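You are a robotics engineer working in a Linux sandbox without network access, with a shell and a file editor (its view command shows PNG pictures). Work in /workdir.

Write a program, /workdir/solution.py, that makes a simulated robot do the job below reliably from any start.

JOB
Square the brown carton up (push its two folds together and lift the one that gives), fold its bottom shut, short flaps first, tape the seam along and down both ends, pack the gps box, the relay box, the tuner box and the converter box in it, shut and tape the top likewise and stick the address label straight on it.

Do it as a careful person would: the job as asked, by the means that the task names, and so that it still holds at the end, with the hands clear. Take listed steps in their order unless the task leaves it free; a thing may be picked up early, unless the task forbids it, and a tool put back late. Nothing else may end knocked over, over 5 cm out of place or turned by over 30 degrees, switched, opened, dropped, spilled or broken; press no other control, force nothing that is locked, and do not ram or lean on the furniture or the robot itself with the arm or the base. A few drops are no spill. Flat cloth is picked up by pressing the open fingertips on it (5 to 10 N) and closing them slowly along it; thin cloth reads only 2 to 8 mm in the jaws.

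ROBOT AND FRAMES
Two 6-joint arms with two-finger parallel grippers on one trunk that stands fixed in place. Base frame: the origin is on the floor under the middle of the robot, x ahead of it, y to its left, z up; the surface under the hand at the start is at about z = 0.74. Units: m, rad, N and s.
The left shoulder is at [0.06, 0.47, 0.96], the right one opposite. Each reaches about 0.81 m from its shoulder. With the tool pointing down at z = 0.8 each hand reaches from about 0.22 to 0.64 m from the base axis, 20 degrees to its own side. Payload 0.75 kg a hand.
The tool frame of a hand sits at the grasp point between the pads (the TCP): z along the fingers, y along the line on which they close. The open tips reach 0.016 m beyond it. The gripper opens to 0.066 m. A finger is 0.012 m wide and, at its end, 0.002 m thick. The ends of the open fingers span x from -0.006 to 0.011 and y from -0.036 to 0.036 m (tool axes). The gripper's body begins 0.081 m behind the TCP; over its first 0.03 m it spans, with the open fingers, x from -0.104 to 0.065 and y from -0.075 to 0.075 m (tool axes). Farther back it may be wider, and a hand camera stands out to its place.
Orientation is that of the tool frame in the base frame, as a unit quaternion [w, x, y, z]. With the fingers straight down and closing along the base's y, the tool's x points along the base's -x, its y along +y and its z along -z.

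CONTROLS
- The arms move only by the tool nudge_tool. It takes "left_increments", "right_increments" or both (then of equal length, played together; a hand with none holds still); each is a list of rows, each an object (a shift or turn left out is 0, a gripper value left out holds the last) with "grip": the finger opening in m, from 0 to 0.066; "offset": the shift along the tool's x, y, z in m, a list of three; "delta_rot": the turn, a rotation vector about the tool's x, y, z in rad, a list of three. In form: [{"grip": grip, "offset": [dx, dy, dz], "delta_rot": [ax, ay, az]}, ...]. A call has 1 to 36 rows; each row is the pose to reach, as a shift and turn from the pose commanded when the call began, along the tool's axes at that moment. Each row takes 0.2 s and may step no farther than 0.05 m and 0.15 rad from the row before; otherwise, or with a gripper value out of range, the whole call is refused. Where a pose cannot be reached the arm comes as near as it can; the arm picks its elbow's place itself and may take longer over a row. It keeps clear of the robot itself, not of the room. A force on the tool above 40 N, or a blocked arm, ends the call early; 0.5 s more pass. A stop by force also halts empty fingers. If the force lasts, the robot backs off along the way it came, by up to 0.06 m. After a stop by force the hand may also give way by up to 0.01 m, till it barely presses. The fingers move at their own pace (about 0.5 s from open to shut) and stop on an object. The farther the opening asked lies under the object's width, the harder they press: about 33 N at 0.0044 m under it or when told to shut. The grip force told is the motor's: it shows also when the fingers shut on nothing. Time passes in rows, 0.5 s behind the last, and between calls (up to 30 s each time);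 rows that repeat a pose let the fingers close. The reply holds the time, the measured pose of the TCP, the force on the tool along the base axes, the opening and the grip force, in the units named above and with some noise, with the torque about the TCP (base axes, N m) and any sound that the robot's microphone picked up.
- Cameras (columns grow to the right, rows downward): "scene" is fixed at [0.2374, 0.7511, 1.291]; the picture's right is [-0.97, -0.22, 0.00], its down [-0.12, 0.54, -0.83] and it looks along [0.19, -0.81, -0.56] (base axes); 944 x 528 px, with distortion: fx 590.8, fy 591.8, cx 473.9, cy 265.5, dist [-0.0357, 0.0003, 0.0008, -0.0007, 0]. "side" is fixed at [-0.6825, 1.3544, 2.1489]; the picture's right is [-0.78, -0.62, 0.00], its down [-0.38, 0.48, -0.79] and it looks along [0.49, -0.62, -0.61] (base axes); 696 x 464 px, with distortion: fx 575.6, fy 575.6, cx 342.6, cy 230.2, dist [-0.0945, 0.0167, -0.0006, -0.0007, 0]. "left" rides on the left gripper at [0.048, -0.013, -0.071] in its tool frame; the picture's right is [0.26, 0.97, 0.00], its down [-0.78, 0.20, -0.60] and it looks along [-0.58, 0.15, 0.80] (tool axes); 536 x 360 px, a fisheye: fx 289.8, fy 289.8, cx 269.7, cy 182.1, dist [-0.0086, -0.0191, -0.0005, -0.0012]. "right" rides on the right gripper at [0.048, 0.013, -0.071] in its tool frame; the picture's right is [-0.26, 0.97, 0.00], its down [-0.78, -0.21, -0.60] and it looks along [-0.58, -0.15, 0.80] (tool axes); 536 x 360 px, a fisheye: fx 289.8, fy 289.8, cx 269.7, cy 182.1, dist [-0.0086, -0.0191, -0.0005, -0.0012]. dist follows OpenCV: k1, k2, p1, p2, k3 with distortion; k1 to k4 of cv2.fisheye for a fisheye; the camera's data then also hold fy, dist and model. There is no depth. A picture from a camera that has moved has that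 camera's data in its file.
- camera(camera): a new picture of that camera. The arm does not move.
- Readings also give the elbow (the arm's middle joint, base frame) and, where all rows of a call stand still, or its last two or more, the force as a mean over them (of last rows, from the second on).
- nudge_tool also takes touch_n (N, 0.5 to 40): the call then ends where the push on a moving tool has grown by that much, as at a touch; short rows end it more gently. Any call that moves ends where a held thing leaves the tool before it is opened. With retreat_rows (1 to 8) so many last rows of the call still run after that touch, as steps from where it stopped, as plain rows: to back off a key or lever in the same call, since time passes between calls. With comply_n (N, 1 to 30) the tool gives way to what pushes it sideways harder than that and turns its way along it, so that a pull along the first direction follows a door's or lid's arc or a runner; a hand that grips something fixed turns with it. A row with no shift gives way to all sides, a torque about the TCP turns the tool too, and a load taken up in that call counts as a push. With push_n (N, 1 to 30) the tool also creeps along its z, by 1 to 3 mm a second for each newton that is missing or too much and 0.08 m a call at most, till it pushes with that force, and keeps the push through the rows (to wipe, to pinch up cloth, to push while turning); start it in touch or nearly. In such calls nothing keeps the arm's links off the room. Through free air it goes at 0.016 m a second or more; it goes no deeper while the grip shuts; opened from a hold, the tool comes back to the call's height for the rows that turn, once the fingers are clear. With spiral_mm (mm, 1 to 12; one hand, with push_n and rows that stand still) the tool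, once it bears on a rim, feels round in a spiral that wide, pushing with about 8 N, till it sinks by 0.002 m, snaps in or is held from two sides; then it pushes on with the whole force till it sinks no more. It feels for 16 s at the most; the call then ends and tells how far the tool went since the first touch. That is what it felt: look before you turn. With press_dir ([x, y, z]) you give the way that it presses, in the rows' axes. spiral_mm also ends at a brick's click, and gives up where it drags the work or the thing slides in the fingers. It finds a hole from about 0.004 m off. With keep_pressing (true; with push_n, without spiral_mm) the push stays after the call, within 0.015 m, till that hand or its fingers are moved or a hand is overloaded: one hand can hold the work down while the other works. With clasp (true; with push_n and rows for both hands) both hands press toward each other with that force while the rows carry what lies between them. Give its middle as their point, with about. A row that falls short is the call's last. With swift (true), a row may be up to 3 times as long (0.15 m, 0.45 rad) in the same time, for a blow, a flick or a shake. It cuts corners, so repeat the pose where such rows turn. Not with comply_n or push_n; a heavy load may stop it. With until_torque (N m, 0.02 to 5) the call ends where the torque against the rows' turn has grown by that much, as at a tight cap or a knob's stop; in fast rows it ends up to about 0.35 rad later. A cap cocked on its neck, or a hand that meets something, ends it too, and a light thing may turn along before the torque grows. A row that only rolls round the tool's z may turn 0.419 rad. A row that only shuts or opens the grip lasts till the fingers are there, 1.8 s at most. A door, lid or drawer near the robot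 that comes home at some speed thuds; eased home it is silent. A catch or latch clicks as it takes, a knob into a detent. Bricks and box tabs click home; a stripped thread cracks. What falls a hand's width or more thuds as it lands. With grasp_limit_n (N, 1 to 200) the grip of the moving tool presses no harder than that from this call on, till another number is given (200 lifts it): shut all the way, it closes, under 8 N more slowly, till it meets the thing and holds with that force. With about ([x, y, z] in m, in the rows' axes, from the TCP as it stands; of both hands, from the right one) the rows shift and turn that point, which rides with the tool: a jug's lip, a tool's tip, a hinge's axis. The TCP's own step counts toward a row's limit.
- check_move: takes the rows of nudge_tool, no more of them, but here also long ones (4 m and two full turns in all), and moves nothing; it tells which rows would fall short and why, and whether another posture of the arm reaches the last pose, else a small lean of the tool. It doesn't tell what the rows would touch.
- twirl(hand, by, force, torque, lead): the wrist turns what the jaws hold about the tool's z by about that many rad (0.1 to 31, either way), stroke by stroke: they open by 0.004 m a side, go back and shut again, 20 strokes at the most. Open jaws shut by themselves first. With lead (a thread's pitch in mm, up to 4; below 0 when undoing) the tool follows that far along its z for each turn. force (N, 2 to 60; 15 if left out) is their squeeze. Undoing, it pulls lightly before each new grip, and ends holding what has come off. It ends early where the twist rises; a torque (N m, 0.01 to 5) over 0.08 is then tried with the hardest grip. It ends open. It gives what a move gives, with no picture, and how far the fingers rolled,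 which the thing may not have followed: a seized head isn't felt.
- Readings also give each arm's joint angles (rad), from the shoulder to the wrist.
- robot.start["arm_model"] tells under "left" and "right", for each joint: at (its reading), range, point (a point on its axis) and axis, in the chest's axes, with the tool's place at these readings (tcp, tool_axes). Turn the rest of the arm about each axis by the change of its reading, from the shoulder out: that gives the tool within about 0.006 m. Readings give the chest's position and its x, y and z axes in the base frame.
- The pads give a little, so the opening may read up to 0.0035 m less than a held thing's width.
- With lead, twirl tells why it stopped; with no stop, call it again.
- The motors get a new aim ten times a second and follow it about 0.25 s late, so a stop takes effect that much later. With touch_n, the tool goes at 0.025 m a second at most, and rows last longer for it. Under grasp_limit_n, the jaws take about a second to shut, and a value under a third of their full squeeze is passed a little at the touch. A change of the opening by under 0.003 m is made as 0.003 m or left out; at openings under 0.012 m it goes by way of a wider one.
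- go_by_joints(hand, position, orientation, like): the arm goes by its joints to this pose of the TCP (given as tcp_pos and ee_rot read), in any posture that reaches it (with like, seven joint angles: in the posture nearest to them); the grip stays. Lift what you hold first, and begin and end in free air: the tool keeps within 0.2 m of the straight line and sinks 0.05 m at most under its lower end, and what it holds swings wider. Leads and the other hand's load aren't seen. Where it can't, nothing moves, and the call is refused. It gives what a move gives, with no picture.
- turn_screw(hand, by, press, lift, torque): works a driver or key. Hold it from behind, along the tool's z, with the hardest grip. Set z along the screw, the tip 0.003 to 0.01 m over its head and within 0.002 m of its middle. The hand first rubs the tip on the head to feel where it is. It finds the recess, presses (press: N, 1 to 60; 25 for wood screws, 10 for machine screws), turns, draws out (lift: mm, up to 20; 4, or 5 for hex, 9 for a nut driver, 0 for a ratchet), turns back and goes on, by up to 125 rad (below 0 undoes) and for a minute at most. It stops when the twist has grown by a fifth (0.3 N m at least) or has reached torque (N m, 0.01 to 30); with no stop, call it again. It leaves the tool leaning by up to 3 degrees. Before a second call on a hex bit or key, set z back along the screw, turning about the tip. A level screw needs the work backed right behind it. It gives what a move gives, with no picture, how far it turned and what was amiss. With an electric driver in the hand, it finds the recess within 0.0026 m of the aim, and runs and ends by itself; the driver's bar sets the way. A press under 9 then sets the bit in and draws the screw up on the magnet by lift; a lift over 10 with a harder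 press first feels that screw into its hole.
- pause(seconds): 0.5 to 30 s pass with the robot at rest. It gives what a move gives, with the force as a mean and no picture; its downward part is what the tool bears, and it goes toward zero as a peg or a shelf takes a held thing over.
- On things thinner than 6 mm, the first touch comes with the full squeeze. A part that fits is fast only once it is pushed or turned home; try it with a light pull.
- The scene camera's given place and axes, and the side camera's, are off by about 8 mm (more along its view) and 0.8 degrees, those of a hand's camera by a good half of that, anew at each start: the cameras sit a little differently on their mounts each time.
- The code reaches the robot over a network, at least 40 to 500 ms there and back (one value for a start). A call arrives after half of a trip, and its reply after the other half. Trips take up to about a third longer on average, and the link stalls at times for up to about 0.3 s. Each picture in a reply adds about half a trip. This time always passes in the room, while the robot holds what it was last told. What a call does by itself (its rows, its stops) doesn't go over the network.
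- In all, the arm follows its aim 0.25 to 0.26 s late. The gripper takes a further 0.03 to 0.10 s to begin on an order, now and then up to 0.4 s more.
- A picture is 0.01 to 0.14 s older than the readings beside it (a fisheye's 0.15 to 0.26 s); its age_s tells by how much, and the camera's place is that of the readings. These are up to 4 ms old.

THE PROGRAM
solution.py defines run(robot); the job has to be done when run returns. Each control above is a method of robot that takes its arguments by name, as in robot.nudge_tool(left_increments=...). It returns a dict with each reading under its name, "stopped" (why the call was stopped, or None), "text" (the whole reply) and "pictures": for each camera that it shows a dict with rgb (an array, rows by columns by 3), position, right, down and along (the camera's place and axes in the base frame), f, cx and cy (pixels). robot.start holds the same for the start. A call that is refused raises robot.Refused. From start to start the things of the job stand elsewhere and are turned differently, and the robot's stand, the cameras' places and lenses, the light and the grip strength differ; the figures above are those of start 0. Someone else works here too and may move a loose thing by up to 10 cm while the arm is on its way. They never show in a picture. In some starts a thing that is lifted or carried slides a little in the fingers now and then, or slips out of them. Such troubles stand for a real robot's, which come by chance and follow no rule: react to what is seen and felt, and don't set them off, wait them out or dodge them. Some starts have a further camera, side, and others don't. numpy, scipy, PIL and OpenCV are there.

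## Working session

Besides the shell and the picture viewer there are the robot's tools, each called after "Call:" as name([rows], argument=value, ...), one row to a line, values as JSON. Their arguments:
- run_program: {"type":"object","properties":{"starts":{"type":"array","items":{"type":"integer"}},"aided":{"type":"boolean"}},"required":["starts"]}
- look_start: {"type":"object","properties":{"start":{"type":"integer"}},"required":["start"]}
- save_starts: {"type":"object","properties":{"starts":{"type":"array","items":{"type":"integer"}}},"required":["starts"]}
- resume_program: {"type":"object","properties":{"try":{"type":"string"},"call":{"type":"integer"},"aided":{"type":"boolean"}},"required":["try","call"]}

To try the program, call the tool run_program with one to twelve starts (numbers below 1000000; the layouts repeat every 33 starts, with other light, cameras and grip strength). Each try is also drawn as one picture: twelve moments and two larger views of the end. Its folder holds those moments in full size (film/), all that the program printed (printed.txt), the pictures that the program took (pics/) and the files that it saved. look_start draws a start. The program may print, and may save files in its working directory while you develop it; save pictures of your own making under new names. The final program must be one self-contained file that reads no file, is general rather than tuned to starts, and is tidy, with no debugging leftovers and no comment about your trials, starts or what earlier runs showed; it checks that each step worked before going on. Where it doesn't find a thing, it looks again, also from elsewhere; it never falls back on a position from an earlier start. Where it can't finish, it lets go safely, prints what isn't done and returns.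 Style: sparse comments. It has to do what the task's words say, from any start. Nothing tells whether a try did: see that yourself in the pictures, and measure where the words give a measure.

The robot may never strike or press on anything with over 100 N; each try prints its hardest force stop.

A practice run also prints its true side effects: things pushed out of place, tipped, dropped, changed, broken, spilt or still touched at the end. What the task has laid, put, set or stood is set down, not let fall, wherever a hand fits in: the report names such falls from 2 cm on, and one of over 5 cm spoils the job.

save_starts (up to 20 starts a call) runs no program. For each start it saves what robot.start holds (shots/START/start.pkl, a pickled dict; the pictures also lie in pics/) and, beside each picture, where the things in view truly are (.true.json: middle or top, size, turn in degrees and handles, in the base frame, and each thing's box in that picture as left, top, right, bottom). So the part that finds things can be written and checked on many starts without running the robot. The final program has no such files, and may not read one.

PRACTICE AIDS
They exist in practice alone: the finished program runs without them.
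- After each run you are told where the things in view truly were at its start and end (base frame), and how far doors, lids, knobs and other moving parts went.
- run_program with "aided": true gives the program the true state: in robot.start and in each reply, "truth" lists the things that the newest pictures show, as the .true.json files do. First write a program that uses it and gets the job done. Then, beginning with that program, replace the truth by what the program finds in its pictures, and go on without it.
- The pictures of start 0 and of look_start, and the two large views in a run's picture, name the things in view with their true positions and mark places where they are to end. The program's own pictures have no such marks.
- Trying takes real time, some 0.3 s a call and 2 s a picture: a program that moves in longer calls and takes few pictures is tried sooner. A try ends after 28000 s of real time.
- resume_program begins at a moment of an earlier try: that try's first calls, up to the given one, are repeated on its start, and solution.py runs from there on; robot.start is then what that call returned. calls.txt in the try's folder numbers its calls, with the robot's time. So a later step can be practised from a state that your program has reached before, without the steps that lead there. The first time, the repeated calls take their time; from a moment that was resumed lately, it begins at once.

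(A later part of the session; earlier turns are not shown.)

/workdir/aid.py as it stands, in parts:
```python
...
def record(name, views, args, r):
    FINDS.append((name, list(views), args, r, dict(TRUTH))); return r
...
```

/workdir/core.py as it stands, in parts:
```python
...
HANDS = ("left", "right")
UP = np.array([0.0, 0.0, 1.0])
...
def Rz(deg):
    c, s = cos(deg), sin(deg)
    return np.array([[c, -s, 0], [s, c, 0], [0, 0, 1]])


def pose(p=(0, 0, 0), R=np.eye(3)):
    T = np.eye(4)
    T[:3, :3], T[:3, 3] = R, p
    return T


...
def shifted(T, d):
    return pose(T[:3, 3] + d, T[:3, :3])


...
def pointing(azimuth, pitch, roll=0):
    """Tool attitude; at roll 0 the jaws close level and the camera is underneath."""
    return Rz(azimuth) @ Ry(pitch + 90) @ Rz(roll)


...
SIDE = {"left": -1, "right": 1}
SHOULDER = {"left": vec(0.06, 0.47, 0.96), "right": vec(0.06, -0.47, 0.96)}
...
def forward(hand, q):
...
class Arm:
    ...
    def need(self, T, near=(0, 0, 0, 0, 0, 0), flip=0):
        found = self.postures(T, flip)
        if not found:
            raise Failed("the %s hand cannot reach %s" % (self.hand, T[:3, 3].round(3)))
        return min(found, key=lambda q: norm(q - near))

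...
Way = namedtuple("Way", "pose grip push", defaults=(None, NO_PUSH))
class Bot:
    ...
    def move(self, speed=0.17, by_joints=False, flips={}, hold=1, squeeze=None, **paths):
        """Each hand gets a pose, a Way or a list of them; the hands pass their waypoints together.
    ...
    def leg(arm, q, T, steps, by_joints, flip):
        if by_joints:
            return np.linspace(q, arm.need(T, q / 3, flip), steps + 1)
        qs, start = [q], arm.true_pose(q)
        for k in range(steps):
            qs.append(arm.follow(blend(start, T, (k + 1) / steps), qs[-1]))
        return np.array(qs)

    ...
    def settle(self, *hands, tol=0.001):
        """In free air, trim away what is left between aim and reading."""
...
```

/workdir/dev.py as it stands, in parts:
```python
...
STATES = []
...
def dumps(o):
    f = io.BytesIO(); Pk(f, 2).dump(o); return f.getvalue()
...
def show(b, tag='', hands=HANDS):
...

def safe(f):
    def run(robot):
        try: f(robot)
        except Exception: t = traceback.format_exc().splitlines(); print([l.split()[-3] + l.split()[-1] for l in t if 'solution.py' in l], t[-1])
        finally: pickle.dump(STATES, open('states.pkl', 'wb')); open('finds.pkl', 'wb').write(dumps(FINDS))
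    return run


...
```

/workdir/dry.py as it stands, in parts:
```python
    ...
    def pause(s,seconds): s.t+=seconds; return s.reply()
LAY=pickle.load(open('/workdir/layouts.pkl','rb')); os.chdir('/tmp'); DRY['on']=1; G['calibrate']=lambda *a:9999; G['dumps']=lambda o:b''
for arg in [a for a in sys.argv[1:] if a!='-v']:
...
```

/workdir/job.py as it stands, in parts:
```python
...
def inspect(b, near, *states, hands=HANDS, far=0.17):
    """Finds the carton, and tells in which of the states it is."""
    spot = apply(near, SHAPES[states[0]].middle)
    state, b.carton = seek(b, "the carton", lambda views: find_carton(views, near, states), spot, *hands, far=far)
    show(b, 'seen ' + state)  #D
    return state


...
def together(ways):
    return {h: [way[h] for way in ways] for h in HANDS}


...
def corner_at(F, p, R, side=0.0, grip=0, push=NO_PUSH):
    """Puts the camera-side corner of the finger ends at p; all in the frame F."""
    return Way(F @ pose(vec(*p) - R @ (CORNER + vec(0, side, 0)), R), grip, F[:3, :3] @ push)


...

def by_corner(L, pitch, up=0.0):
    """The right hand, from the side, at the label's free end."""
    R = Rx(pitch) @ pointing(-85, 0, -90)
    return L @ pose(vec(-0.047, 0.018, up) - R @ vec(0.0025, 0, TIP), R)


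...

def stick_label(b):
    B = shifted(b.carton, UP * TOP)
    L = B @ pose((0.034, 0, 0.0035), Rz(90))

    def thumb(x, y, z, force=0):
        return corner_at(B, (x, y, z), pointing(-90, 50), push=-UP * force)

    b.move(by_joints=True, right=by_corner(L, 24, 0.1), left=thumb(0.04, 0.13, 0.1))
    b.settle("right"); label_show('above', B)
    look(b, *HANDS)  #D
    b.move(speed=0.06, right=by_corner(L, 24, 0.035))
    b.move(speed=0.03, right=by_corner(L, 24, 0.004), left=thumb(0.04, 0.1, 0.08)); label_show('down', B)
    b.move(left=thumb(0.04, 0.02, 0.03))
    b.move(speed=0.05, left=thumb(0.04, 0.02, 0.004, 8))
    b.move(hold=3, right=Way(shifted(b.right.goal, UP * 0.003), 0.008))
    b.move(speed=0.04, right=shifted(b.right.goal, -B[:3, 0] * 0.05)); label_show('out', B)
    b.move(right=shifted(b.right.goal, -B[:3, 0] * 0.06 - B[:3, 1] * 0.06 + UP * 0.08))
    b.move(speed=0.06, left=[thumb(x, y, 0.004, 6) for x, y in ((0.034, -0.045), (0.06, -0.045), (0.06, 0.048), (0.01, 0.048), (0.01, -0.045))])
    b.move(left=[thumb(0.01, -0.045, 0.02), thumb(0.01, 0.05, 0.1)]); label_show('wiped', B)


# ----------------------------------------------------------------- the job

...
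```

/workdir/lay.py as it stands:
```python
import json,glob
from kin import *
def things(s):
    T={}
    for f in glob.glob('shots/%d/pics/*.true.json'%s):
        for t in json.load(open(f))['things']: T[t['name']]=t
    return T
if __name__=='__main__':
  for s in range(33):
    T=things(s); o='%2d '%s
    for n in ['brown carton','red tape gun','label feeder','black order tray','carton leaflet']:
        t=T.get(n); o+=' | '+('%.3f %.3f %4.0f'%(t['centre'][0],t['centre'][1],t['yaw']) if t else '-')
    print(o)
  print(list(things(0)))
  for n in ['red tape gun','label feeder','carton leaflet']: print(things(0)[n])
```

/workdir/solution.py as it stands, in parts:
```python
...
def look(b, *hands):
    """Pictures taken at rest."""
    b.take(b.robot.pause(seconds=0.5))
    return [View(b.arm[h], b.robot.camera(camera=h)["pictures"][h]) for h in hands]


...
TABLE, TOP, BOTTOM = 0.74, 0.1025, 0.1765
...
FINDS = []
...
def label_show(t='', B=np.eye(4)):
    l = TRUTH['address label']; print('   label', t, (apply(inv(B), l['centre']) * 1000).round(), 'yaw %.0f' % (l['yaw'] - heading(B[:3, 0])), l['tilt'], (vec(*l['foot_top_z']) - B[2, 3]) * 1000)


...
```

```bash
cd /workdir && python3 - <<'X'
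s=open('core.py').read()
s=s.replace("""            return np.linspace(q, arm.need(T, q / 3, flip), steps + 1)
""","""            qs = np.linspace(q, arm.need(T, q / 3, flip), steps + 1)
            tips = np.array([forward(arm.hand, q)[:3, 3] for q in qs]) - SHOULDER[arm.hand]
            dip = np.linspace(tips[0, 2], tips[-1, 2], steps + 1) - tips[:, 2]
            qs[:, 1] -= np.maximum(dip, 0) / norm(tips[:, :2], axis=1)
            return qs
""")
open('core.py','w').write(s)
s=open('job.py').read()
a=s.index('def stick_label(b):'); e=s.index('# ----------------------------------------------------------------- the job')
s=s[:a]+'''def thumb(B, hand, x, y, z, grip=0, force=0):
    s = SIDE[hand]
    return corner_at(B, (x, -s * y, z), pointing(90 * s, 50), 0, grip, -UP * force)


def stick_label(b):
    inspect(b, b.carton, "shut", hands=["left"], far=0.2)
    B = shifted(b.carton, UP * TOP)
    L = B @ pose((ASIDE, 0, 0.0035), Rz(90))
    b.move(by_joints=True, right=by_corner(L, 24, 0.11))
    b.settle("right"); label_show('above', B)
    look(b, *HANDS)  #D
    b.move(by_joints=True, left=thumb(B, "left", 0.04, 0.1, 0.1))
    b.move(speed=0.06, right=by_corner(L, 24, 0.035))
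    b.move(speed=0.03, right=by_corner(L, 24, 0.004)); label_show('down', B)
    b.move(left=thumb(B, "left", 0.04, 0.02, 0.03))
    b.move(speed=0.05, left=thumb(B, "left", 0.04, 0.02, 0.004, force=8))
    b.move(hold=3, right=Way(shifted(b.right.goal, UP * 0.003), 0.008))
    b.move(speed=0.04, right=shifted(b.right.goal, -B[:3, 0] * 0.05)); label_show('out', B)
    b.move(right=shifted(b.right.goal, -B[:3, 0] * 0.03 - B[:3, 1] * 0.06 + UP * 0.08),
           left=[thumb(B, "left", 0.04, 0.02, 0.004), thumb(B, "left", 0.04, 0.03, 0.03)])


def smooth_label(b):
    """Both hands stroke outward at once, so that the carton stays put."""
    B = shifted(b.carton, UP * TOP)

    def thumbs(*place):
        return {h: thumb(B, h, ASIDE, *place) for h in HANDS}
    b.move(by_joints=True, **thumbs(0.07, 0.08))
    for grip in (0.05, 0.016):
        b.move(**thumbs(0.012, 0.02, grip))
        b.move(speed=0.04, **together([thumbs(0.012, 0.004, grip, 6), thumbs(0.05, 0.004, grip, 6),
                                       thumbs(0.05, 0.004, grip), thumbs(0.05, 0.02, grip)])); label_show('wiped', B); show(b, 'wiped')
    b.move(**thumbs(0.08, 0.1))


'''+s[e:]
s=s.replace('''def by_corner(L''','''ASIDE = 0.034


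def by_corner(L''')
s=s.replace('''    stick_label(b)
    inspect''','''    stick_label(b)
    smooth_label(b)
    inspect''')
open('job.py','w').write(s)
s=open('dev.py').read()
s=s.replace('''def safe(f):
    def run(robot):
        try: f(robot)
        except Exception: t = traceback.format_exc().splitlines(); print([l.split()[-3] + l.split()[-1] for l in t if 'solution.py' in l], t[-1])
        finally: pickle.dump(STATES, open('states.pkl', 'wb')); open('finds.pkl', 'wb').write(dumps(FINDS))
''','''import builtins
LOG = []
LOUD = []
def print(*a):
    if LOUD: builtins.print(*a)
    f = io.StringIO(); builtins.print(*a, file=f); LOG.append(f.getvalue())
def safe(f):
    def run(robot):
        try: f(robot)
        except Exception:
            t = traceback.format_exc().splitlines(); print([l.split()[-3] + l.split()[-1] for l in t if 'solution.py' in l], t[-1])
            if not LOUD: builtins.print(''.join(LOG[-3:]))
        finally: pickle.dump(STATES, open('states.pkl', 'wb')); open('finds.pkl', 'wb').write(dumps(FINDS)); open('log.txt', 'w').write(''.join(LOG))
''')
open('dev.py','w').write(s)
s=open('dry.py').read()
s=s.replace("DRY['on']=1;","DRY['on']=1; LOUD.append(1); print=builtins.print;")
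open('dry.py','w').write(s)
X
./go 119 376 'address(b)' && python3 dry.py 119:376; ./go; python3 dry.py 1 3 4 12
```

```text
119:376 t63 l M12.1@47 q5 0.11@49 r M14.0@57 q5 1.84@49 ymin -0.49@0
   DRY near -57 t47 ['address:1186', 'smooth_label:1133'] <- seen shut [392 t19] l4,1
   DRY near -53 t49 ['address:1186', 'smooth_label:1134'] <- seen shut [392 t19] l4,1
   DRY near -40 t52 ['address:1186', 'smooth_label:1133'] <- wiped [409 t53] l0,3,-8 
   DRY near -50 t54 ['address:1186', 'smooth_label:1134'] <- wiped [409 t53] l0,3,-8 
1 t718 l M13.1@107 q5 2.35@324 r M13.8@80 q5 2.65@105 ymin -0.51@19
   DRY platform 1 t103 ['<lambda>:1162', 'stand_up:830'] <- == make_square [78 t96] 
   DRY platform 1 t105 ['<lambda>:1162', 'stand_up:831'] <- == make_square [78 t96] 
   DRY platform 1 t294 ['<lambda>:1167', 'lay_down:854'] <- == make_bottom [165 t290
   DRY platform 5 t298 ['<lambda>:1167', 'lay_down:856'] <- == make_bottom [165 t290
   DRY platform -4 t324 ['<lambda>:1168', 'stand_up:830'] <- seen on its side [178 t3
   DRY platform -4 t326 ['<lambda>:1168', 'stand_up:831'] <- seen on its side [178 t3
   DRY near -55 t702 ['address:1186', 'smooth_label:1133'] <- seen shut [387 t674] l4,
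   DRY near -55 t703 ['address:1186', 'smooth_label:1134'] <- seen shut [387 t674] l4,
   DRY near -50 t707 ['address:1186', 'smooth_label:1133'] <- wiped [404 t707] l1,2,-1
   DRY near -55 t708 ['address:1186', 'smooth_label:1134'] <- wiped [404 t707] l1,2,-1
3 t719 l M13.1@106 q5 2.36@102 r M13.6@79 q5 2.63@298 ymin -0.59@632
   DRY platform 1 t102 ['<lambda>:1162', 'stand_up:830'] <- == make_square [78 t95] 
   DRY platform 2 t104 ['<lambda>:1162', 'stand_up:831'] <- == make_square [78 t95] 
   DRY platform 1 t294 ['<lambda>:1167', 'lay_down:854'] <- == make_bottom [165 t290
   DRY platform 5 t298 ['<lambda>:1167', 'lay_down:856'] <- == make_bottom [165 t290
   DRY platform -4 t324 ['<lambda>:1168', 'stand_up:830'] <- seen on its side [178 t3
   DRY platform -4 t326 ['<lambda>:1168', 'stand_up:831'] <- seen on its side [178 t3
   DRY near -56 t703 ['address:1186', 'smooth_label:1133'] <- seen shut [385 t676] l4,
   DRY near -55 t704 ['address:1186', 'smooth_label:1134'] <- seen shut [385 t676] l4,
   DRY near -50 t708 ['address:1186', 'smooth_label:1133'] <- wiped [401 t708] l1,2,-1
   DRY near -55 t709 ['address:1186', 'smooth_label:1134'] <- wiped [401 t708] l1,2,-1
4 t722 l M13.1@106 q5 2.81@37 r M13.6@79 q5 2.63@299 ymin -0.57@265
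   DRY platform 1 t102 ['<lambda>:1162', 'stand_up:830'] <- == make_square [78 t96] 
   DRY platform 2 t104 ['<lambda>:1162', 'stand_up:831'] <- == make_square [78 t96] 
   DRY platform 1 t295 ['<lambda>:1167', 'lay_down:854'] <- == make_bottom [165 t290
   DRY platform 5 t299 ['<lambda>:1167', 'lay_down:856'] <- == make_bottom [165 t290
   DRY platform -4 t324 ['<lambda>:1168', 'stand_up:830'] <- seen on its side [178 t3
   DRY platform -4 t326 ['<lambda>:1168', 'stand_up:831'] <- seen on its side [178 t3
   DRY near -56 t706 ['address:1186', 'smooth_label:1133'] <- seen shut [385 t679] l4,
   DRY near -55 t707 ['address:1186', 'smooth_label:1134'] <- seen shut [385 t679] l4,
   DRY near -50 t711 ['address:1186', 'smooth_label:1133'] <- wiped [401 t712] l1,2,-1
   DRY near -55 t712 ['address:1186', 'smooth_label:1134'] <- wiped [401 t712] l1,2,-1
12 t710 l M13.1@94 q5 2.37@92 r M13.7@67 q5 2.63@286 ymin -0.55@621
   DRY platform 4 t90 ['<lambda>:1162', 'stand_up:830'] <- == make_square [66 t84] 
   DRY platform 6 t92 ['<lambda>:1162', 'stand_up:831'] <- == make_square [66 t84] 
   DRY platform 1 t282 ['<lambda>:1167', 'lay_down:854'] <- == make_bottom [153 t278
   DRY platform 5 t286 ['<lambda>:1167', 'lay_down:856'] <- == make_bottom [153 t278
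   DRY platform -4 t312 ['<lambda>:1168', 'stand_up:830'] <- seen on its side [166 t3
   DRY platform -4 t314 ['<lambda>:1168', 'stand_up:831'] <- seen on its side [166 t3
   DRY near -57 t694 ['address:1186', 'smooth_label:1133'] <- seen shut [376 t666] l4,
   DRY near -55 t695 ['address:1186', 'smooth_label:1134'] <- seen shut [376 t666] l4,
   DRY near -47 t699 ['address:1186', 'smooth_label:1133'] <- wiped [392 t699] l1,2,-1
   DRY near -53 t700 ['address:1186', 'smooth_label:1134'] <- wiped [392 t699] l1,2,-1
```

```bash
cd /workdir && python3 - <<'X'
s=open('job.py').read()
s=s.replace('''def thumb(B, hand, x, y, z, grip=0, force=0):
    s = SIDE[hand]
    return corner_at(B, (x, -s * y, z), pointing(90 * s, 50), 0, grip, -UP * force)''','''def thumb(B, hand, x, y, z, grip=0, force=0):
    s = SIDE[hand]
    return corner_at(B, (x, -s * y, z), pointing(90 * s, 36), 0, grip, -UP * force)''')
s=s.replace("thumbs(0.012,","thumbs(0.017,").replace("b.move(**thumbs(0.08, 0.1))","b.move(**thumbs(0.06, 0.08))").replace("**thumbs(0.07, 0.08)","**thumbs(0.05, 0.08)")
open('job.py','w').write(s)
X
./go 119 376 'LOUD.append(1); address(b)' && python3 dry.py 119:376
```

```text
119:376 t65 l M11.5@50 q5 0.97@36 r M14.0@55 q5 1.93@55 ymin -0.49@0
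```

Call:
resume_program(try="119_start34", call=376, aided=true)

```text
start 34: the program ran to its end; ended at 748 s after 40 calls; force stops 0; side effects: none; picture: runs/120_start34/film.png
truly, at the start (base frame, m): brown carton middle [0.462, 0.041, 0.742], turned -86.0 degrees; gps box middle [0.508, 0.296, 0.76], turned 106.0 degrees; brown carton inside top [0.418, 0.038, 0.818], turned -86.0 degrees; relay box middle [0.475, 0.381, 0.757], turned 106.0 degrees; tuner box middle [0.39, 0.26, 0.756], turned 106.0 degrees; converter box middle [0.358, 0.347, 0.762], turned 106.0 degrees; address label middle [0.334, -0.519, 0.815], turned -104.0 degrees; brown carton back bottom flap middle [0.385, -0.115, 0.751], turned to 0.0 degrees (shut 90.0, open 0.0); brown carton front bottom flap middle [0.373, 0.034, 0.742], turned to 0.0 degrees (shut 90.0, open 0.0); brown carton left bottom flap middle [0.375, 0.07, 0.748], turned to 0.0 degrees (shut 90.0, open 0.0); brown carton right bottom flap middle [0.392, -0.15, 0.744], turned to -0.0 degrees (shut 90.0, open 0.0); black order tray middle [0.43, 0.321, 0.747], turned 106.0 degrees; brown carton back wall middle [0.474, -0.108, 0.751], turned to 178.0 degrees (shut 90.0, open 0.0); brown carton left wall middle [0.459, 0.076, 0.748], turned to 2.0 degrees (shut 90.0, open 0.0); brown carton left top flap middle [0.544, 0.083, 0.748], turned to 0.0 degrees (shut 90.0, open 0.0); brown carton back top flap middle [0.562, -0.101, 0.751], turned to 0.0 degrees (shut 90.0, open 0.0)
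truly, at the end (base frame, m): brown carton middle [0.47, -0.003, 0.792], turned -50.0 degrees; gps box middle [0.437, -0.032, 0.759], turned -141.0 degrees; relay box middle [0.394, 0.01, 0.76], turned 130.0 degrees; tuner box middle [0.459, -0.085, 0.759], turned 131.0 degrees; converter box middle [0.434, -0.031, 0.793], turned 129.0 degrees; address label middle [0.432, -0.026, 0.845], turned 40.0 degrees; brown carton left top flap middle [0.362, 0.005, 0.839], turned to 90.2 degrees (shut 90.0, open 0.0); brown carton back top flap middle [0.379, -0.074, 0.843], turned to 90.1 degrees (shut 90.0, open 0.0); brown carton left wall middle [0.339, 0.035, 0.792], turned to 91.1 degrees (shut 90.0, open 0.0); brown carton back wall middle [0.35, -0.099, 0.792], turned to 88.9 degrees (shut 90.0, open 0.0); brown carton front top flap middle [0.441, -0.028, 0.843], turned to 90.3 degrees (shut 90.0, open 0.0); brown carton right top flap middle [0.457, -0.107, 0.839], turned to 90.3 degrees (shut 90.0, open 0.0); brown carton left bottom flap middle [0.362, 0.005, 0.745], turned to 89.7 degrees (shut 90.0, open 0.0); brown carton right wall middle [0.481, -0.137, 0.792], turned to 91.1 degrees (shut 90.0, open 0.0); red tape gun middle [0.419, -0.292, 0.769], turned -1.0 degrees; brown carton back bottom flap middle [0.379, -0.074, 0.742], turned to 90.0 degrees (shut 90.0, open 0.0)
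truly, parts that move: brown carton back bottom flap turns from 90 (shut) to 0 (open) degrees: 0 at the start, 0 to 90.3 on the way, 90 at the end; brown carton front bottom flap turns from 90 (shut) to 0 (open) degrees: 0 at the start, 0 to 90.3 on the way, 90 at the end; brown carton left bottom flap turns from 90 (shut) to 0 (open) degrees: 0 at the start, 0 to 90.4 on the way, 89.7 at the end; brown carton right bottom flap turns from 90 (shut) to 0 (open) degrees: -0 at the start, -0 to 90.5 on the way, 89.7 at the end; brown carton back wall turns from 90 (shut) to 0 (open) degrees: 178 at the start, 88.8 to 178 on the way, 88.9 at the end; brown carton left wall turns from 90 (shut) to 0 (open) degrees: 2 at the start, 2 to 91.2 on the way, 91.1 at the end; brown carton left top flap turns from 90 (shut) to 0 (open) degrees: 0 at the start, 0 to 148.7 on the way, 90.2 at the end; brown carton back top flap turns from 90 (shut) to 0 (open) degrees: 0 at the start, -1.4 to 90.4 on the way, 90.1 at the end
   label taken [ 333. -510.  915.] yaw -104 39 [884. 946.]
seen shut [392 t702] l3,1,1 F2,-4,1 r1,2,-1 F1,-1,-2 | ktf=90 fbf=90 ftf=90 lbf=90 ltf=90 lw=91 470,-3,792 y-51 t90
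   label above [27.  1. 95.] yaw 1 34 [ 66.5 124.5]
   label down [33.  5.  7.] yaw 1 0 [ 1.5 12.5]
   label out [33.  5.  2.] yaw 1 0 [1.5 3.5]
   label wiped [33.  5.  2.] yaw 1 0 [1.5 2.5]
wiped [409 t736] l0,-1,2 F1,-2,-4 r1,0,3 F1,0,-2 | kbf=90 rtf=90 470,-3,792 y-50 t90
   label wiped [33.  5.  2.] yaw 1 0 [1.5 2.5]
wiped [411 t741] l2,-1,5 F0,-1,-2 r0,1,3 F0,1,-2 |
seen shut [416 t748] l2,2,0 F0,1,-2 r-1,-1,1 F3,4,1 |
```

```bash
cd /workdir && df -h . | tail -1 && du -sh runs && cat >> aid.py <<'X'
_look = look
def look(b, *hands):
    v = _look(b, *hands); f = traceback.extract_stack()[-2]; record('look', v, (f.name, b.robot.n), None); return v
X
./go && python3 dry.py 5 6 7 8 | grep -v platform
```

```text
/dev/vda        252G  2.7G   79G   4% /
1.1G	runs
5 t720 l M13.1@106 q5 2.36@102 r M13.6@79 q5 2.63@298 ymin -0.54@632
6 t711 l M13.1@95 q5 2.38@93 r M13.6@68 q5 2.63@286 ymin -0.52@623
7 t715 l M13.0@106 q5 2.50@37 r M13.5@617 q5 2.63@298 ymin -0.51@19
8 t720 l M13.1@107 q5 2.36@103 r M13.6@80 q5 2.63@298 ymin -0.52@264
```

Call:
run_program(starts=[1,2,5,6,7,8], aided=true)

```text
start 1: the program ran to its end; ended at 678 s after 362 calls; force stops 0; side effects: pc carton front top is still touched; pc gun is still touched; picture: runs/121_start1/film.png
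truly, at the start (base frame, m): brown carton middle [0.462, 0.041, 0.742], turned -86.0 degrees; gps box middle [0.508, 0.296, 0.76], turned 106.0 degrees; brown carton inside top [0.418, 0.038, 0.818], turned -86.0 degrees; relay box middle [0.475, 0.381, 0.757], turned 106.0 degrees; tuner box middle [0.39, 0.26, 0.756], turned 106.0 degrees; converter box middle [0.358, 0.347, 0.762], turned 106.0 degrees; address label middle [0.335, -0.519, 0.815], turned -104.0 degrees; black order tray middle [0.43, 0.321, 0.747], turned 106.0 degrees; brown carton left bottom flap middle [0.375, 0.07, 0.748], turned to 0.0 degrees (shut 90.0, open 0.0); brown carton left wall middle [0.459, 0.076, 0.748], turned to 2.0 degrees (shut 90.0, open 0.0); brown carton front bottom flap middle [0.373, 0.034, 0.742], turned to 0.0 degrees (shut 90.0, open 0.0); brown carton left top flap middle [0.544, 0.083, 0.748], turned to 0.0 degrees (shut 90.0, open 0.0); brown carton back bottom flap middle [0.385, -0.115, 0.751], turned to 0.0 degrees (shut 90.0, open 0.0); brown carton front top flap middle [0.551, 0.048, 0.742], turned to 0.0 degrees (shut 90.0, open 0.0); brown carton back wall middle [0.474, -0.108, 0.751], turned to 178.0 degrees (shut 90.0, open 0.0); red tape gun middle [0.431, -0.304, 0.769], turned -2.0 degrees
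truly, at the end (base frame, m): brown carton middle [0.472, -0.003, 0.792], turned -57.0 degrees; gps box middle [0.442, -0.027, 0.759], turned -147.0 degrees; brown carton inside top [0.407, -0.044, 0.748], turned -57.0 degrees; relay box middle [0.399, 0.017, 0.76], turned 125.0 degrees; tuner box middle [0.452, -0.085, 0.759], turned 125.0 degrees; converter box middle [0.436, -0.023, 0.793], turned 124.0 degrees; address label middle [0.335, -0.519, 0.815], turned -104.0 degrees; brown carton left top flap middle [0.37, 0.016, 0.839], turned to 90.3 degrees (shut 90.0, open 0.0); brown carton front top flap middle [0.44, -0.023, 0.843], turned to 90.3 degrees (shut 90.0, open 0.0); red tape gun middle [0.285, 0.129, 0.878], turned -56.0 degrees; brown carton left wall middle [0.348, 0.047, 0.792], turned to 87.6 degrees (shut 90.0, open 0.0); brown carton back top flap middle [0.378, -0.07, 0.843], turned to 90.2 degrees (shut 90.0, open 0.0); brown carton left bottom flap middle [0.37, 0.016, 0.745], turned to 89.7 degrees (shut 90.0, open 0.0); brown carton front bottom flap middle [0.44, -0.023, 0.742], turned to 90.0 degrees (shut 90.0, open 0.0); brown carton back wall middle [0.346, -0.091, 0.792], turned to 92.4 degrees (shut 90.0, open 0.0); brown carton back bottom flap middle [0.378, -0.07, 0.742], turned to 90.0 degrees (shut 90.0, open 0.0)
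truly, parts that move: brown carton left bottom flap turns from 90 (shut) to 0 (open) degrees: 0 at the start, -0.3 to 148.5 on the way, 89.7 at the end; brown carton left wall turns from 90 (shut) to 0 (open) degrees: 2 at the start, 2 to 135 on the way, 87.6 at the end; brown carton front bottom flap turns from 90 (shut) to 0 (open) degrees: 0 at the start, 0 to 90.4 on the way, 90 at the end; brown carton left top flap turns from 90 (shut) to 0 (open) degrees: 0 at the start, -0.1 to 149.3 on the way, 90.3 at the end; brown carton back bottom flap turns from 90 (shut) to 0 (open) degrees: 0 at the start, -0.9 to 90.4 on the way, 90 at the end; brown carton front top flap turns from 90 (shut) to 0 (open) degrees: 0 at the start, -1.7 to 90.3 on the way, 90.3 at the end; brown carton back wall turns from 90 (shut) to 0 (open) degrees: 178 at the start, 45 to 178 on the way, 92.4 at the end; brown carton back top flap turns from 90 (shut) to 0 (open) degrees: 0 at the start, -0.7 to 90.4 on the way, 90.2 at the end
   roller [  1. 127. -58.] el 31 off [ -6. -22.   1.] [-0.  1. -5.] w22.7 [0.53, 0.55, 0.07]
EXTRA snap the arm was blocked (hand on the robot's body); the commanded pose is now the measured one
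['429,run', '1197,run', '1183,make_top', '1032,close', '1019,tape', '293,move', '267,play'] <run_path>.Failed: stopped in row 9 (right hand): the arm was blocked (hand on the robot's body); the commanded pose is now the measured one

start 2: the program ran to its end; ended at 193 s after 106 calls; force stops 0; side effects: none; picture: runs/121_start2/film.png
truly, at the start (base frame, m): brown carton middle [0.441, -0.091, 0.742], turned -72.0 degrees; gps box middle [0.408, 0.262, 0.76], turned -94.0 degrees; brown carton inside top [0.399, -0.105, 0.818], turned -72.0 degrees; relay box middle [0.41, 0.172, 0.757], turned -94.0 degrees; tuner box middle [0.531, 0.257, 0.756], turned -94.0 degrees; converter box middle [0.532, 0.164, 0.762], turned -94.0 degrees; address label middle [0.356, -0.589, 0.815], turned -78.0 degrees; brown carton back bottom flap middle [0.402, -0.261, 0.751], turned to 0.0 degrees (shut 90.0, open 0.0); brown carton front bottom flap middle [0.357, -0.118, 0.742], turned to 0.0 degrees (shut 90.0, open 0.0); brown carton back wall middle [0.487, -0.234, 0.751], turned to 178.0 degrees (shut 90.0, open 0.0); brown carton left bottom flap middle [0.35, -0.084, 0.748], turned to 0.0 degrees (shut 90.0, open 0.0); brown carton left wall middle [0.431, -0.058, 0.748], turned to 2.0 degrees (shut 90.0, open 0.0); brown carton back top flap middle [0.572, -0.207, 0.751], turned to 0.0 degrees (shut 90.0, open 0.0); brown carton front top flap middle [0.526, -0.064, 0.742], turned to 0.0 degrees (shut 90.0, open 0.0); brown carton left top flap middle [0.512, -0.032, 0.748], turned to 0.0 degrees (shut 90.0, open 0.0); red tape gun middle [0.544, -0.408, 0.769], turned -6.0 degrees
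truly, at the end (base frame, m): brown carton middle [0.34, -0.109, 0.866], turned -56.0 degrees; gps box middle [0.408, 0.262, 0.76], turned -94.0 degrees; brown carton inside top [0.403, -0.065, 0.911], turned -56.0 degrees; relay box middle [0.41, 0.172, 0.757], turned -94.0 degrees; tuner box middle [0.531, 0.257, 0.756], turned -94.0 degrees; converter box middle [0.532, 0.164, 0.762], turned -94.0 degrees; address label middle [0.356, -0.589, 0.815], turned -78.0 degrees; brown carton back bottom flap middle [0.47, -0.027, 0.955], turned to 0.0 degrees (shut 90.0, open 0.0); brown carton right bottom flap middle [0.448, -0.128, 0.908], turned to 98.3 degrees (shut 90.0, open 0.0); brown carton front bottom flap middle [0.339, -0.109, 0.955], turned to -0.8 degrees (shut 90.0, open 0.0); brown carton right wall middle [0.468, -0.16, 0.866], turned to 87.4 degrees (shut 90.0, open 0.0); brown carton back wall middle [0.47, -0.027, 0.866], turned to 92.6 degrees (shut 90.0, open 0.0); brown carton left bottom flap middle [0.362, -0.008, 0.908], turned to 97.8 degrees (shut 90.0, open 0.0); brown carton left wall middle [0.342, 0.024, 0.866], turned to 87.4 degrees (shut 90.0, open 0.0); brown carton right top flap middle [0.468, -0.16, 0.782], turned to 0.0 degrees (shut 90.0, open 0.0); brown carton back top flap middle [0.47, -0.028, 0.778], turned to 0.5 degrees (shut 90.0, open 0.0)
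truly, parts that move: brown carton back bottom flap turns from 90 (shut) to 0 (open) degrees: 0 at the start, 0 to 0.1 on the way, 0 at the end; brown carton front bottom flap turns from 90 (shut) to 0 (open) degrees: 0 at the start, -0.8 to 0.3 on the way, -0.8 at the end; brown carton back wall turns from 90 (shut) to 0 (open) degrees: 178 at the start, 45 to 178 on the way, 92.6 at the end; brown carton left bottom flap turns from 90 (shut) to 0 (open) degrees: 0 at the start, 0 to 150.3 on the way, 97.8 at the end; brown carton left wall turns from 90 (shut) to 0 (open) degrees: 2 at the start, 2 to 135 on the way, 87.4 at the end; brown carton back top flap turns from 90 (shut) to 0 (open) degrees: 0 at the start, 0 to 0.5 on the way, 0.5 at the end; brown carton front top flap turns from 90 (shut) to 0 (open) degrees: 0 at the start, -1 to 0.1 on the way, -0.4 at the end; brown carton left top flap turns from 90 (shut) to 0 (open) degrees: 0 at the start, 0 to 0 on the way, 0 at the end
seen half shut below [103 t187] l-1,0,-4 F-2,4,-2 r1,3,1 F2,2,3 | ftf=-0 lbf=98 lw=87 rbf=98 340,-109,866 y-56 t90
EXTRA row 14 (row 14: the arm can't take that pose from this posture; short by 0.019 m and 0.087 rad)
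['429,run', '1197,run', '1166,make_bottom', '1029,close', '922,fold_longs', '293,move', '267,play'] <run_path>.Failed: left hand out of reach, approached as far as the arm can

start 5: the program ran to its end; ended at 772 s after 416 calls; force stops 0; side effects: none; picture: runs/121_start5/film.png
truly, at the start (base frame, m): brown carton middle [0.408, 0.037, 0.742], turned -90.0 degrees; gps box middle [0.357, 0.411, 0.76], turned -86.0 degrees; brown carton inside top [0.363, 0.037, 0.818], turned -90.0 degrees; relay box middle [0.371, 0.322, 0.757], turned -86.0 degrees; tuner box middle [0.479, 0.423, 0.756], turned -86.0 degrees; converter box middle [0.493, 0.331, 0.762], turned -86.0 degrees; address label middle [0.342, -0.478, 0.815], turned -90.0 degrees; black order tray middle [0.428, 0.371, 0.747], turned -86.0 degrees; brown carton back bottom flap middle [0.319, -0.113, 0.751], turned to 0.0 degrees (shut 90.0, open 0.0); brown carton front bottom flap middle [0.319, 0.037, 0.742], turned to 0.0 degrees (shut 90.0, open 0.0); brown carton left bottom flap middle [0.323, 0.072, 0.748], turned to 0.0 degrees (shut 90.0, open 0.0); brown carton back wall middle [0.408, -0.113, 0.751], turned to 178.0 degrees (shut 90.0, open 0.0); brown carton left wall middle [0.408, 0.072, 0.748], turned to 2.0 degrees (shut 90.0, open 0.0); brown carton back top flap middle [0.497, -0.113, 0.751], turned to 0.0 degrees (shut 90.0, open 0.0); brown carton left top flap middle [0.493, 0.072, 0.748], turned to 0.0 degrees (shut 90.0, open 0.0); brown carton front top flap middle [0.497, 0.037, 0.742], turned to 0.0 degrees (shut 90.0, open 0.0)
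truly, at the end (base frame, m): brown carton middle [0.475, -0.01, 0.792], turned -55.0 degrees; gps box middle [0.444, -0.042, 0.759], turned 36.0 degrees; brown carton inside top [0.412, -0.054, 0.748], turned -55.0 degrees; relay box middle [0.403, 0.007, 0.76], turned -56.0 degrees; tuner box middle [0.466, -0.093, 0.759], turned -54.0 degrees; converter box middle [0.44, -0.042, 0.793], turned -54.0 degrees; address label middle [0.437, -0.034, 0.845], turned 36.0 degrees; brown carton left top flap middle [0.372, 0.005, 0.839], turned to 90.4 degrees (shut 90.0, open 0.0); brown carton back top flap middle [0.383, -0.08, 0.843], turned to 90.1 degrees (shut 90.0, open 0.0); brown carton left wall middle [0.349, 0.036, 0.792], turned to 88.1 degrees (shut 90.0, open 0.0); brown carton right top flap middle [0.455, -0.117, 0.839], turned to 90.2 degrees (shut 90.0, open 0.0); brown carton back wall middle [0.352, -0.102, 0.792], turned to 91.9 degrees (shut 90.0, open 0.0); brown carton front top flap middle [0.444, -0.032, 0.843], turned to 90.3 degrees (shut 90.0, open 0.0); brown carton right wall middle [0.477, -0.148, 0.792], turned to 88.1 degrees (shut 90.0, open 0.0); brown carton left bottom flap middle [0.372, 0.005, 0.745], turned to 89.7 degrees (shut 90.0, open 0.0); brown carton back bottom flap middle [0.383, -0.08, 0.742], turned to 90.0 degrees (shut 90.0, open 0.0)
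truly, parts that move: brown carton back bottom flap turns from 90 (shut) to 0 (open) degrees: 0 at the start, 0 to 90.4 on the way, 90 at the end; brown carton front bottom flap turns from 90 (shut) to 0 (open) degrees: 0 at the start, -1.6 to 90.4 on the way, 90 at the end; brown carton left bottom flap turns from 90 (shut) to 0 (open) degrees: 0 at the start, -0.1 to 149.4 on the way, 89.7 at the end; brown carton back wall turns from 90 (shut) to 0 (open) degrees: 178 at the start, 45 to 178 on the way, 91.9 at the end; brown carton left wall turns from 90 (shut) to 0 (open) degrees: 2 at the start, 2 to 135 on the way, 88.1 at the end; brown carton back top flap turns from 90 (shut) to 0 (open) degrees: 0 at the start, -0.8 to 90.4 on the way, 90.1 at the end; brown carton left top flap turns from 90 (shut) to 0 (open) degrees: 0 at the start, -0.1 to 149 on the way, 90.4 at the end; brown carton front top flap turns from 90 (shut) to 0 (open) degrees: 0 at the start, -1.8 to 90.3 on the way, 90.3 at the end

start 6: the program ran to its end; ended at 215 s after 128 calls; force stops 0; side effects: pc carton back bottom is still touched; pc carton front bottom is still touched; pc gun is still touched; picture: runs/121_start6/film.png
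truly, at the start (base frame, m): brown carton middle [0.452, 0.061, 0.742], turned -92.0 degrees; gps box middle [0.571, 0.326, 0.76], turned 72.0 degrees; brown carton inside top [0.407, 0.063, 0.818], turned -92.0 degrees; relay box middle [0.592, 0.414, 0.757], turned 72.0 degrees; tuner box middle [0.454, 0.362, 0.756], turned 72.0 degrees; converter box middle [0.476, 0.452, 0.762], turned 72.0 degrees; address label middle [0.421, -0.525, 0.815], turned -96.0 degrees; black order tray middle [0.521, 0.39, 0.747], turned 72.0 degrees; brown carton back bottom flap middle [0.357, -0.085, 0.751], turned to 0.0 degrees (shut 90.0, open 0.0); brown carton right bottom flap middle [0.359, -0.12, 0.744], turned to -0.0 degrees (shut 90.0, open 0.0); brown carton front bottom flap middle [0.363, 0.065, 0.742], turned to 0.0 degrees (shut 90.0, open 0.0); brown carton left bottom flap middle [0.368, 0.099, 0.748], turned to 0.0 degrees (shut 90.0, open 0.0); brown carton back wall middle [0.446, -0.089, 0.751], turned to 178.0 degrees (shut 90.0, open 0.0); brown carton left wall middle [0.453, 0.096, 0.748], turned to 2.0 degrees (shut 90.0, open 0.0); brown carton left top flap middle [0.538, 0.093, 0.748], turned to 0.0 degrees (shut 90.0, open 0.0); brown carton back top flap middle [0.534, -0.092, 0.751], turned to 0.0 degrees (shut 90.0, open 0.0)
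truly, at the end (base frame, m): brown carton middle [0.347, -0.105, 0.866], turned -51.0 degrees; gps box middle [0.571, 0.326, 0.76], turned 72.0 degrees; brown carton inside top [0.406, -0.057, 0.911], turned -51.0 degrees; relay box middle [0.592, 0.414, 0.757], turned 72.0 degrees; tuner box middle [0.454, 0.362, 0.756], turned 72.0 degrees; converter box middle [0.476, 0.452, 0.762], turned 72.0 degrees; address label middle [0.421, -0.525, 0.815], turned -96.0 degrees; brown carton left bottom flap middle [0.361, -0.002, 0.913], turned to 90.5 degrees (shut 90.0, open 0.0); brown carton front bottom flap middle [0.376, -0.081, 0.917], turned to 90.3 degrees (shut 90.0, open 0.0); red tape gun middle [0.614, -0.29, 0.769], turned 3.0 degrees; brown carton left wall middle [0.339, 0.028, 0.866], turned to 87.7 degrees (shut 90.0, open 0.0); brown carton back bottom flap middle [0.44, -0.037, 0.917], turned to 90.3 degrees (shut 90.0, open 0.0); brown carton back wall middle [0.47, -0.013, 0.867], turned to 92.3 degrees (shut 90.0, open 0.0); brown carton right bottom flap middle [0.455, -0.116, 0.913], turned to 90.9 degrees (shut 90.0, open 0.0); brown carton left top flap middle [0.339, 0.028, 0.781], turned to 0.0 degrees (shut 90.0, open 0.0); brown carton front top flap middle [0.348, -0.104, 0.778], turned to 2.0 degrees (shut 90.0, open 0.0)
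truly, parts that move: brown carton back bottom flap turns from 90 (shut) to 0 (open) degrees: 0 at the start, -0.1 to 90.4 on the way, 90.3 at the end; brown carton right bottom flap turns from 90 (shut) to 0 (open) degrees: -0 at the start, -0 to 150.1 on the way, 90.9 at the end; brown carton front bottom flap turns from 90 (shut) to 0 (open) degrees: 0 at the start, -1 to 90.3 on the way, 90.3 at the end; brown carton left bottom flap turns from 90 (shut) to 0 (open) degrees: 0 at the start, -0.1 to 148.8 on the way, 90.5 at the end; brown carton back wall turns from 90 (shut) to 0 (open) degrees: 178 at the start, 45 to 178 on the way, 92.3 at the end; brown carton left wall turns from 90 (shut) to 0 (open) degrees: 2 at the start, 2 to 135 on the way, 87.7 at the end; brown carton left top flap turns from 90 (shut) to 0 (open) degrees: 0 at the start, 0 to 0 on the way, 0 at the end; brown carton back top flap turns from 90 (shut) to 0 (open) degrees: 0 at the start, 0 to 4.8 on the way, 4.4 at the end
seen shut below [117 t195] l-1,-1,2 F-2,1,16 r-4,1,0 F3,3,1 | ktf=5
gripped 23.2 [128 t215] l-1,0,2 F0,1,16 r0,1,-6 F1,0,8 | 347,-105,866 y-51 t90
['429,run', '1197,run', '1166,make_bottom', '1031,close', '967,fetch_gun', '283,move', '305,leg', '181,follow', '176,need'] <run_path>.Failed: the right hand cannot reach [ 0.597 -0.301  0.873]

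start 7: the program ran to its end; ended at 676 s after 358 calls; force stops 0; side effects: pc carton front top is still touched; pc gun is still touched; picture: runs/121_start7/film.png
truly, at the start (base frame, m): brown carton middle [0.374, 0.021, 0.742], turned -82.0 degrees; gps box middle [0.399, 0.4, 0.76], turned -124.0 degrees; brown carton inside top [0.329, 0.014, 0.818], turned -82.0 degrees; relay box middle [0.355, 0.321, 0.757], turned -124.0 degrees; tuner box middle [0.503, 0.333, 0.756], turned -124.0 degrees; converter box middle [0.456, 0.252, 0.762], turned -124.0 degrees; address label middle [0.333, -0.476, 0.815], turned -84.0 degrees; brown carton back bottom flap middle [0.307, -0.14, 0.751], turned to 0.0 degrees (shut 90.0, open 0.0); brown carton back wall middle [0.395, -0.128, 0.751], turned to 178.0 degrees (shut 90.0, open 0.0); brown carton front bottom flap middle [0.286, 0.008, 0.742], turned to 0.0 degrees (shut 90.0, open 0.0); brown carton back top flap middle [0.483, -0.115, 0.751], turned to 0.0 degrees (shut 90.0, open 0.0); brown carton left bottom flap middle [0.284, 0.043, 0.748], turned to 0.0 degrees (shut 90.0, open 0.0); brown carton left wall middle [0.369, 0.055, 0.748], turned to 2.0 degrees (shut 90.0, open 0.0); brown carton front top flap middle [0.461, 0.033, 0.742], turned to 0.0 degrees (shut 90.0, open 0.0); brown carton left top flap middle [0.453, 0.067, 0.748], turned to 0.0 degrees (shut 90.0, open 0.0); red tape gun middle [0.448, -0.29, 0.769], turned -8.0 degrees
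truly, at the end (base frame, m): brown carton middle [0.473, -0.006, 0.792], turned -54.0 degrees; gps box middle [0.44, -0.039, 0.759], turned -143.0 degrees; brown carton inside top [0.411, -0.052, 0.748], turned -54.0 degrees; relay box middle [0.399, 0.01, 0.76], turned -56.0 degrees; tuner box middle [0.461, -0.092, 0.759], turned -56.0 degrees; converter box middle [0.439, -0.039, 0.793], turned -53.0 degrees; address label middle [0.333, -0.476, 0.815], turned -84.0 degrees; brown carton left top flap middle [0.371, 0.006, 0.839], turned to 90.3 degrees (shut 90.0, open 0.0); brown carton front top flap middle [0.442, -0.029, 0.843], turned to 90.3 degrees (shut 90.0, open 0.0); red tape gun middle [0.281, 0.109, 0.877], turned -58.0 degrees; brown carton left wall middle [0.347, 0.036, 0.792], turned to 87.5 degrees (shut 90.0, open 0.0); brown carton back top flap middle [0.384, -0.08, 0.843], turned to 90.2 degrees (shut 90.0, open 0.0); brown carton left bottom flap middle [0.371, 0.006, 0.745], turned to 89.7 degrees (shut 90.0, open 0.0); brown carton front bottom flap middle [0.442, -0.029, 0.742], turned to 90.0 degrees (shut 90.0, open 0.0); brown carton back wall middle [0.353, -0.102, 0.792], turned to 92.5 degrees (shut 90.0, open 0.0); brown carton back bottom flap middle [0.384, -0.08, 0.742], turned to 90.0 degrees (shut 90.0, open 0.0)
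truly, parts that move: brown carton back bottom flap turns from 90 (shut) to 0 (open) degrees: 0 at the start, 0 to 90.3 on the way, 90 at the end; brown carton back wall turns from 90 (shut) to 0 (open) degrees: 178 at the start, 45 to 178 on the way, 92.5 at the end; brown carton front bottom flap turns from 90 (shut) to 0 (open) degrees: 0 at the start, -1.5 to 90.3 on the way, 90 at the end; brown carton back top flap turns from 90 (shut) to 0 (open) degrees: 0 at the start, -0.8 to 90.3 on the way, 90.2 at the end; brown carton left bottom flap turns from 90 (shut) to 0 (open) degrees: 0 at the start, -0.4 to 149.7 on the way, 89.7 at the end; brown carton left wall turns from 90 (shut) to 0 (open) degrees: 2 at the start, 2 to 135 on the way, 87.5 at the end; brown carton front top flap turns from 90 (shut) to 0 (open) degrees: 0 at the start, -1.2 to 90.4 on the way, 90.3 at the end; brown carton left top flap turns from 90 (shut) to 0 (open) degrees: 0 at the start, 0 to 149.1 on the way, 90.3 at the end
   roller [-11. 126. -40.] el 32 off [ -5. -13.  10.] [ 1. -3. -6.] w22.8 [0.65, 0.6, -0.03]
EXTRA the arm was blocked; the commanded pose is now the measured one
['429,run', '1197,run', '1183,make_top', '1032,close', '1019,tape', '293,move', '267,play'] <run_path>.Failed: stopped in row 9 (right hand): the arm was blocked; the commanded pose is now the measured one

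start 8: the program ran to its end; ended at 688 s after 379 calls; force stops 0; side effects: pc carton front top is still touched; pc gun is still touched; picture: runs/121_start8/film.png
truly, at the start (base frame, m): brown carton middle [0.479, 0.061, 0.742], turned -84.0 degrees; gps box middle [0.557, 0.285, 0.76], turned 75.0 degrees; brown carton inside top [0.435, 0.056, 0.818], turned -84.0 degrees; relay box middle [0.573, 0.374, 0.757], turned 75.0 degrees; tuner box middle [0.437, 0.314, 0.756], turned 75.0 degrees; converter box middle [0.455, 0.406, 0.762], turned 75.0 degrees; address label middle [0.444, -0.521, 0.815], turned -84.0 degrees; brown carton back bottom flap middle [0.405, -0.097, 0.751], turned to 0.0 degrees (shut 90.0, open 0.0); brown carton front bottom flap middle [0.391, 0.052, 0.742], turned to 0.0 degrees (shut 90.0, open 0.0); brown carton back wall middle [0.494, -0.089, 0.751], turned to 178.0 degrees (shut 90.0, open 0.0); brown carton left bottom flap middle [0.391, 0.087, 0.748], turned to 0.0 degrees (shut 90.0, open 0.0); brown carton left wall middle [0.476, 0.096, 0.748], turned to 2.0 degrees (shut 90.0, open 0.0); black order tray middle [0.503, 0.346, 0.747], turned 75.0 degrees; brown carton back top flap middle [0.582, -0.08, 0.751], turned to 0.0 degrees (shut 90.0, open 0.0); brown carton front top flap middle [0.567, 0.069, 0.742], turned to 0.0 degrees (shut 90.0, open 0.0); brown carton left top flap middle [0.56, 0.104, 0.748], turned to 0.0 degrees (shut 90.0, open 0.0)
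truly, at the end (base frame, m): brown carton middle [0.474, -0.012, 0.792], turned -55.0 degrees; gps box middle [0.441, -0.045, 0.759], turned -143.0 degrees; brown carton inside top [0.411, -0.056, 0.748], turned -55.0 degrees; relay box middle [0.404, 0.0, 0.76], turned 124.0 degrees; tuner box middle [0.455, -0.1, 0.759], turned 122.0 degrees; converter box middle [0.434, -0.053, 0.793], turned 122.0 degrees; address label middle [0.444, -0.521, 0.815], turned -84.0 degrees; brown carton left top flap middle [0.372, 0.003, 0.839], turned to 90.2 degrees (shut 90.0, open 0.0); brown carton front top flap middle [0.443, -0.034, 0.843], turned to 90.3 degrees (shut 90.0, open 0.0); red tape gun middle [0.29, 0.109, 0.878], turned -54.0 degrees; brown carton left wall middle [0.349, 0.033, 0.792], turned to 87.5 degrees (shut 90.0, open 0.0); brown carton back top flap middle [0.383, -0.083, 0.843], turned to 90.2 degrees (shut 90.0, open 0.0); brown carton left bottom flap middle [0.372, 0.003, 0.745], turned to 89.7 degrees (shut 90.0, open 0.0); brown carton front bottom flap middle [0.443, -0.034, 0.742], turned to 90.0 degrees (shut 90.0, open 0.0); brown carton back wall middle [0.352, -0.105, 0.792], turned to 92.5 degrees (shut 90.0, open 0.0); brown carton back bottom flap middle [0.383, -0.083, 0.742], turned to 90.0 degrees (shut 90.0, open 0.0)
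truly, parts that move: brown carton back bottom flap turns from 90 (shut) to 0 (open) degrees: 0 at the start, -1.5 to 90.3 on the way, 90 at the end; brown carton front bottom flap turns from 90 (shut) to 0 (open) degrees: 0 at the start, -3.6 to 90.3 on the way, 90 at the end; brown carton back wall turns from 90 (shut) to 0 (open) degrees: 178 at the start, 45 to 178 on the way, 92.5 at the end; brown carton left bottom flap turns from 90 (shut) to 0 (open) degrees: 0 at the start, -1.1 to 148.9 on the way, 89.7 at the end; brown carton left wall turns from 90 (shut) to 0 (open) degrees: 2 at the start, 2 to 135 on the way, 87.5 at the end; brown carton back top flap turns from 90 (shut) to 0 (open) degrees: 0 at the start, -1.6 to 90.3 on the way, 90.2 at the end; brown carton front top flap turns from 90 (shut) to 0 (open) degrees: 0 at the start, -1.2 to 90.4 on the way, 90.3 at the end; brown carton left top flap turns from 90 (shut) to 0 (open) degrees: 0 at the start, 0 to 148.4 on the way, 90.2 at the end
   roller [  2. 127. -50.] el 34 off [ -2. -27.  -2.] [ 0. -1. -8.] w23.1 [0.69, 0.59, 0.02]
EXTRA rip the arm was blocked; the commanded pose is now the measured one
['429,run', '1197,run', '1183,make_top', '1032,close', '1019,tape', '293,move', '267,play'] <run_path>.Failed: stopped in row 9 (right hand): the arm was blocked; the commanded pose is now the measured one
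```

```bash
cd /workdir; sed -n '1019p;922p' solution.py; for s in 1 5 7 8; do echo "== $s"; grep -n -A22 'on wall' runs/121_start$s/log.txt | tail -26 | grep -v 'roller\|^--' | cut -c1-130 | tail -9; done; grep -h MOVED runs/121_start*/log.txt | grep -v 'box\|gun' | head; grep -c . runs/121_start*/log.txt
```

```text
    b.move(by_joints=True, flips={"left": -1}, **longs(0, up=0.06, out=0.06))
    b.move(speed=0.05, right=[roller(0.13, z, 29), roller(0.14, -0.04, 50)])
== 1
116-EXTRA rip, rip, rip
117-along [349 t647] r-1,2,1 F-1,-2,5 |
119-EXTRA rip, rip
120-end [353 t661] r0,1,6 F1,-5,2 |
122-down [355 t668] r-8,3,7 F-1,10,-8 |
124-down [356 t670] r-8,4,3 F-2,3,-2 |
126-down [357 t671] r-9,4,7 F-3,-2,-2 |
128-down [358 t672] r-9,4,7 F-4,-4,-2 |
130-down [359 t674] r-9,4,4 F-3,-4,-1 |
== 5
121-along [353 t643] r-2,3,0 F0,-1,7 |
123-EXTRA rip, rip, rip
124-end [357 t657] r-4,3,3 F1,-5,3 |
126-EXTRA rip
127-EXTRA rip
128-down [359 t664] r-1,2,5 F-3,12,-7 |
130-EXTRA rip
131-down [360 t665] r-1,2,8 F-3,-2,-2 |
133-down [361 t667] r-1,2,8 F-4,-2,0 |
== 7
118-along [347 t648] r-2,2,-1 F-1,-2,6 |
120-EXTRA rip, rip, rip
121-end [351 t662] r-2,2,4 F-1,-5,2 |
123-EXTRA rip
124-down [353 t669] r-4,2,7 F-2,12,-8 |
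126-EXTRA rip
127-down [354 t670] r-4,3,6 F-2,1,-2 |
129-down [355 t672] r-4,3,5 F-3,1,-2 |
131-EXTRA rip
== 8
120-along [369 t661] r-2,5,-1 F-1,-1,8 |
122-EXTRA rip, rip, rip
123-end [373 t675] r-1,2,6 F0,-6,2 |
125-EXTRA rip
126-down [375 t682] r-7,3,5 F-3,12,-6 |
128-down [376 t684] r-8,4,3 F-3,4,-2 |
130-EXTRA rip, snap, rip
131-down [377 t685] r-8,5,6 F-3,-1,-1 |
133-EXTRA rip the arm was blocked; the commanded pose is now the measured one
MOVED 73 brown carton [0.455, -0.039, 0.742] -89.0 [0.452, -0.027, 0.742] -89.0 0.22
MOVED 73 brown carton [0.446, -0.039, 0.742] -89.0 [0.444, -0.025, 0.742] -88.0 0.22
MOVED 89 brown carton [0.455, -0.043, 0.742] -89.0 [0.452, -0.034, 0.742] -89.0 0.22
runs/121_start1/log.txt:135
runs/121_start2/log.txt:23
runs/121_start5/log.txt:154
runs/121_start6/log.txt:25
runs/121_start7/log.txt:135
runs/121_start8/log.txt:134
```

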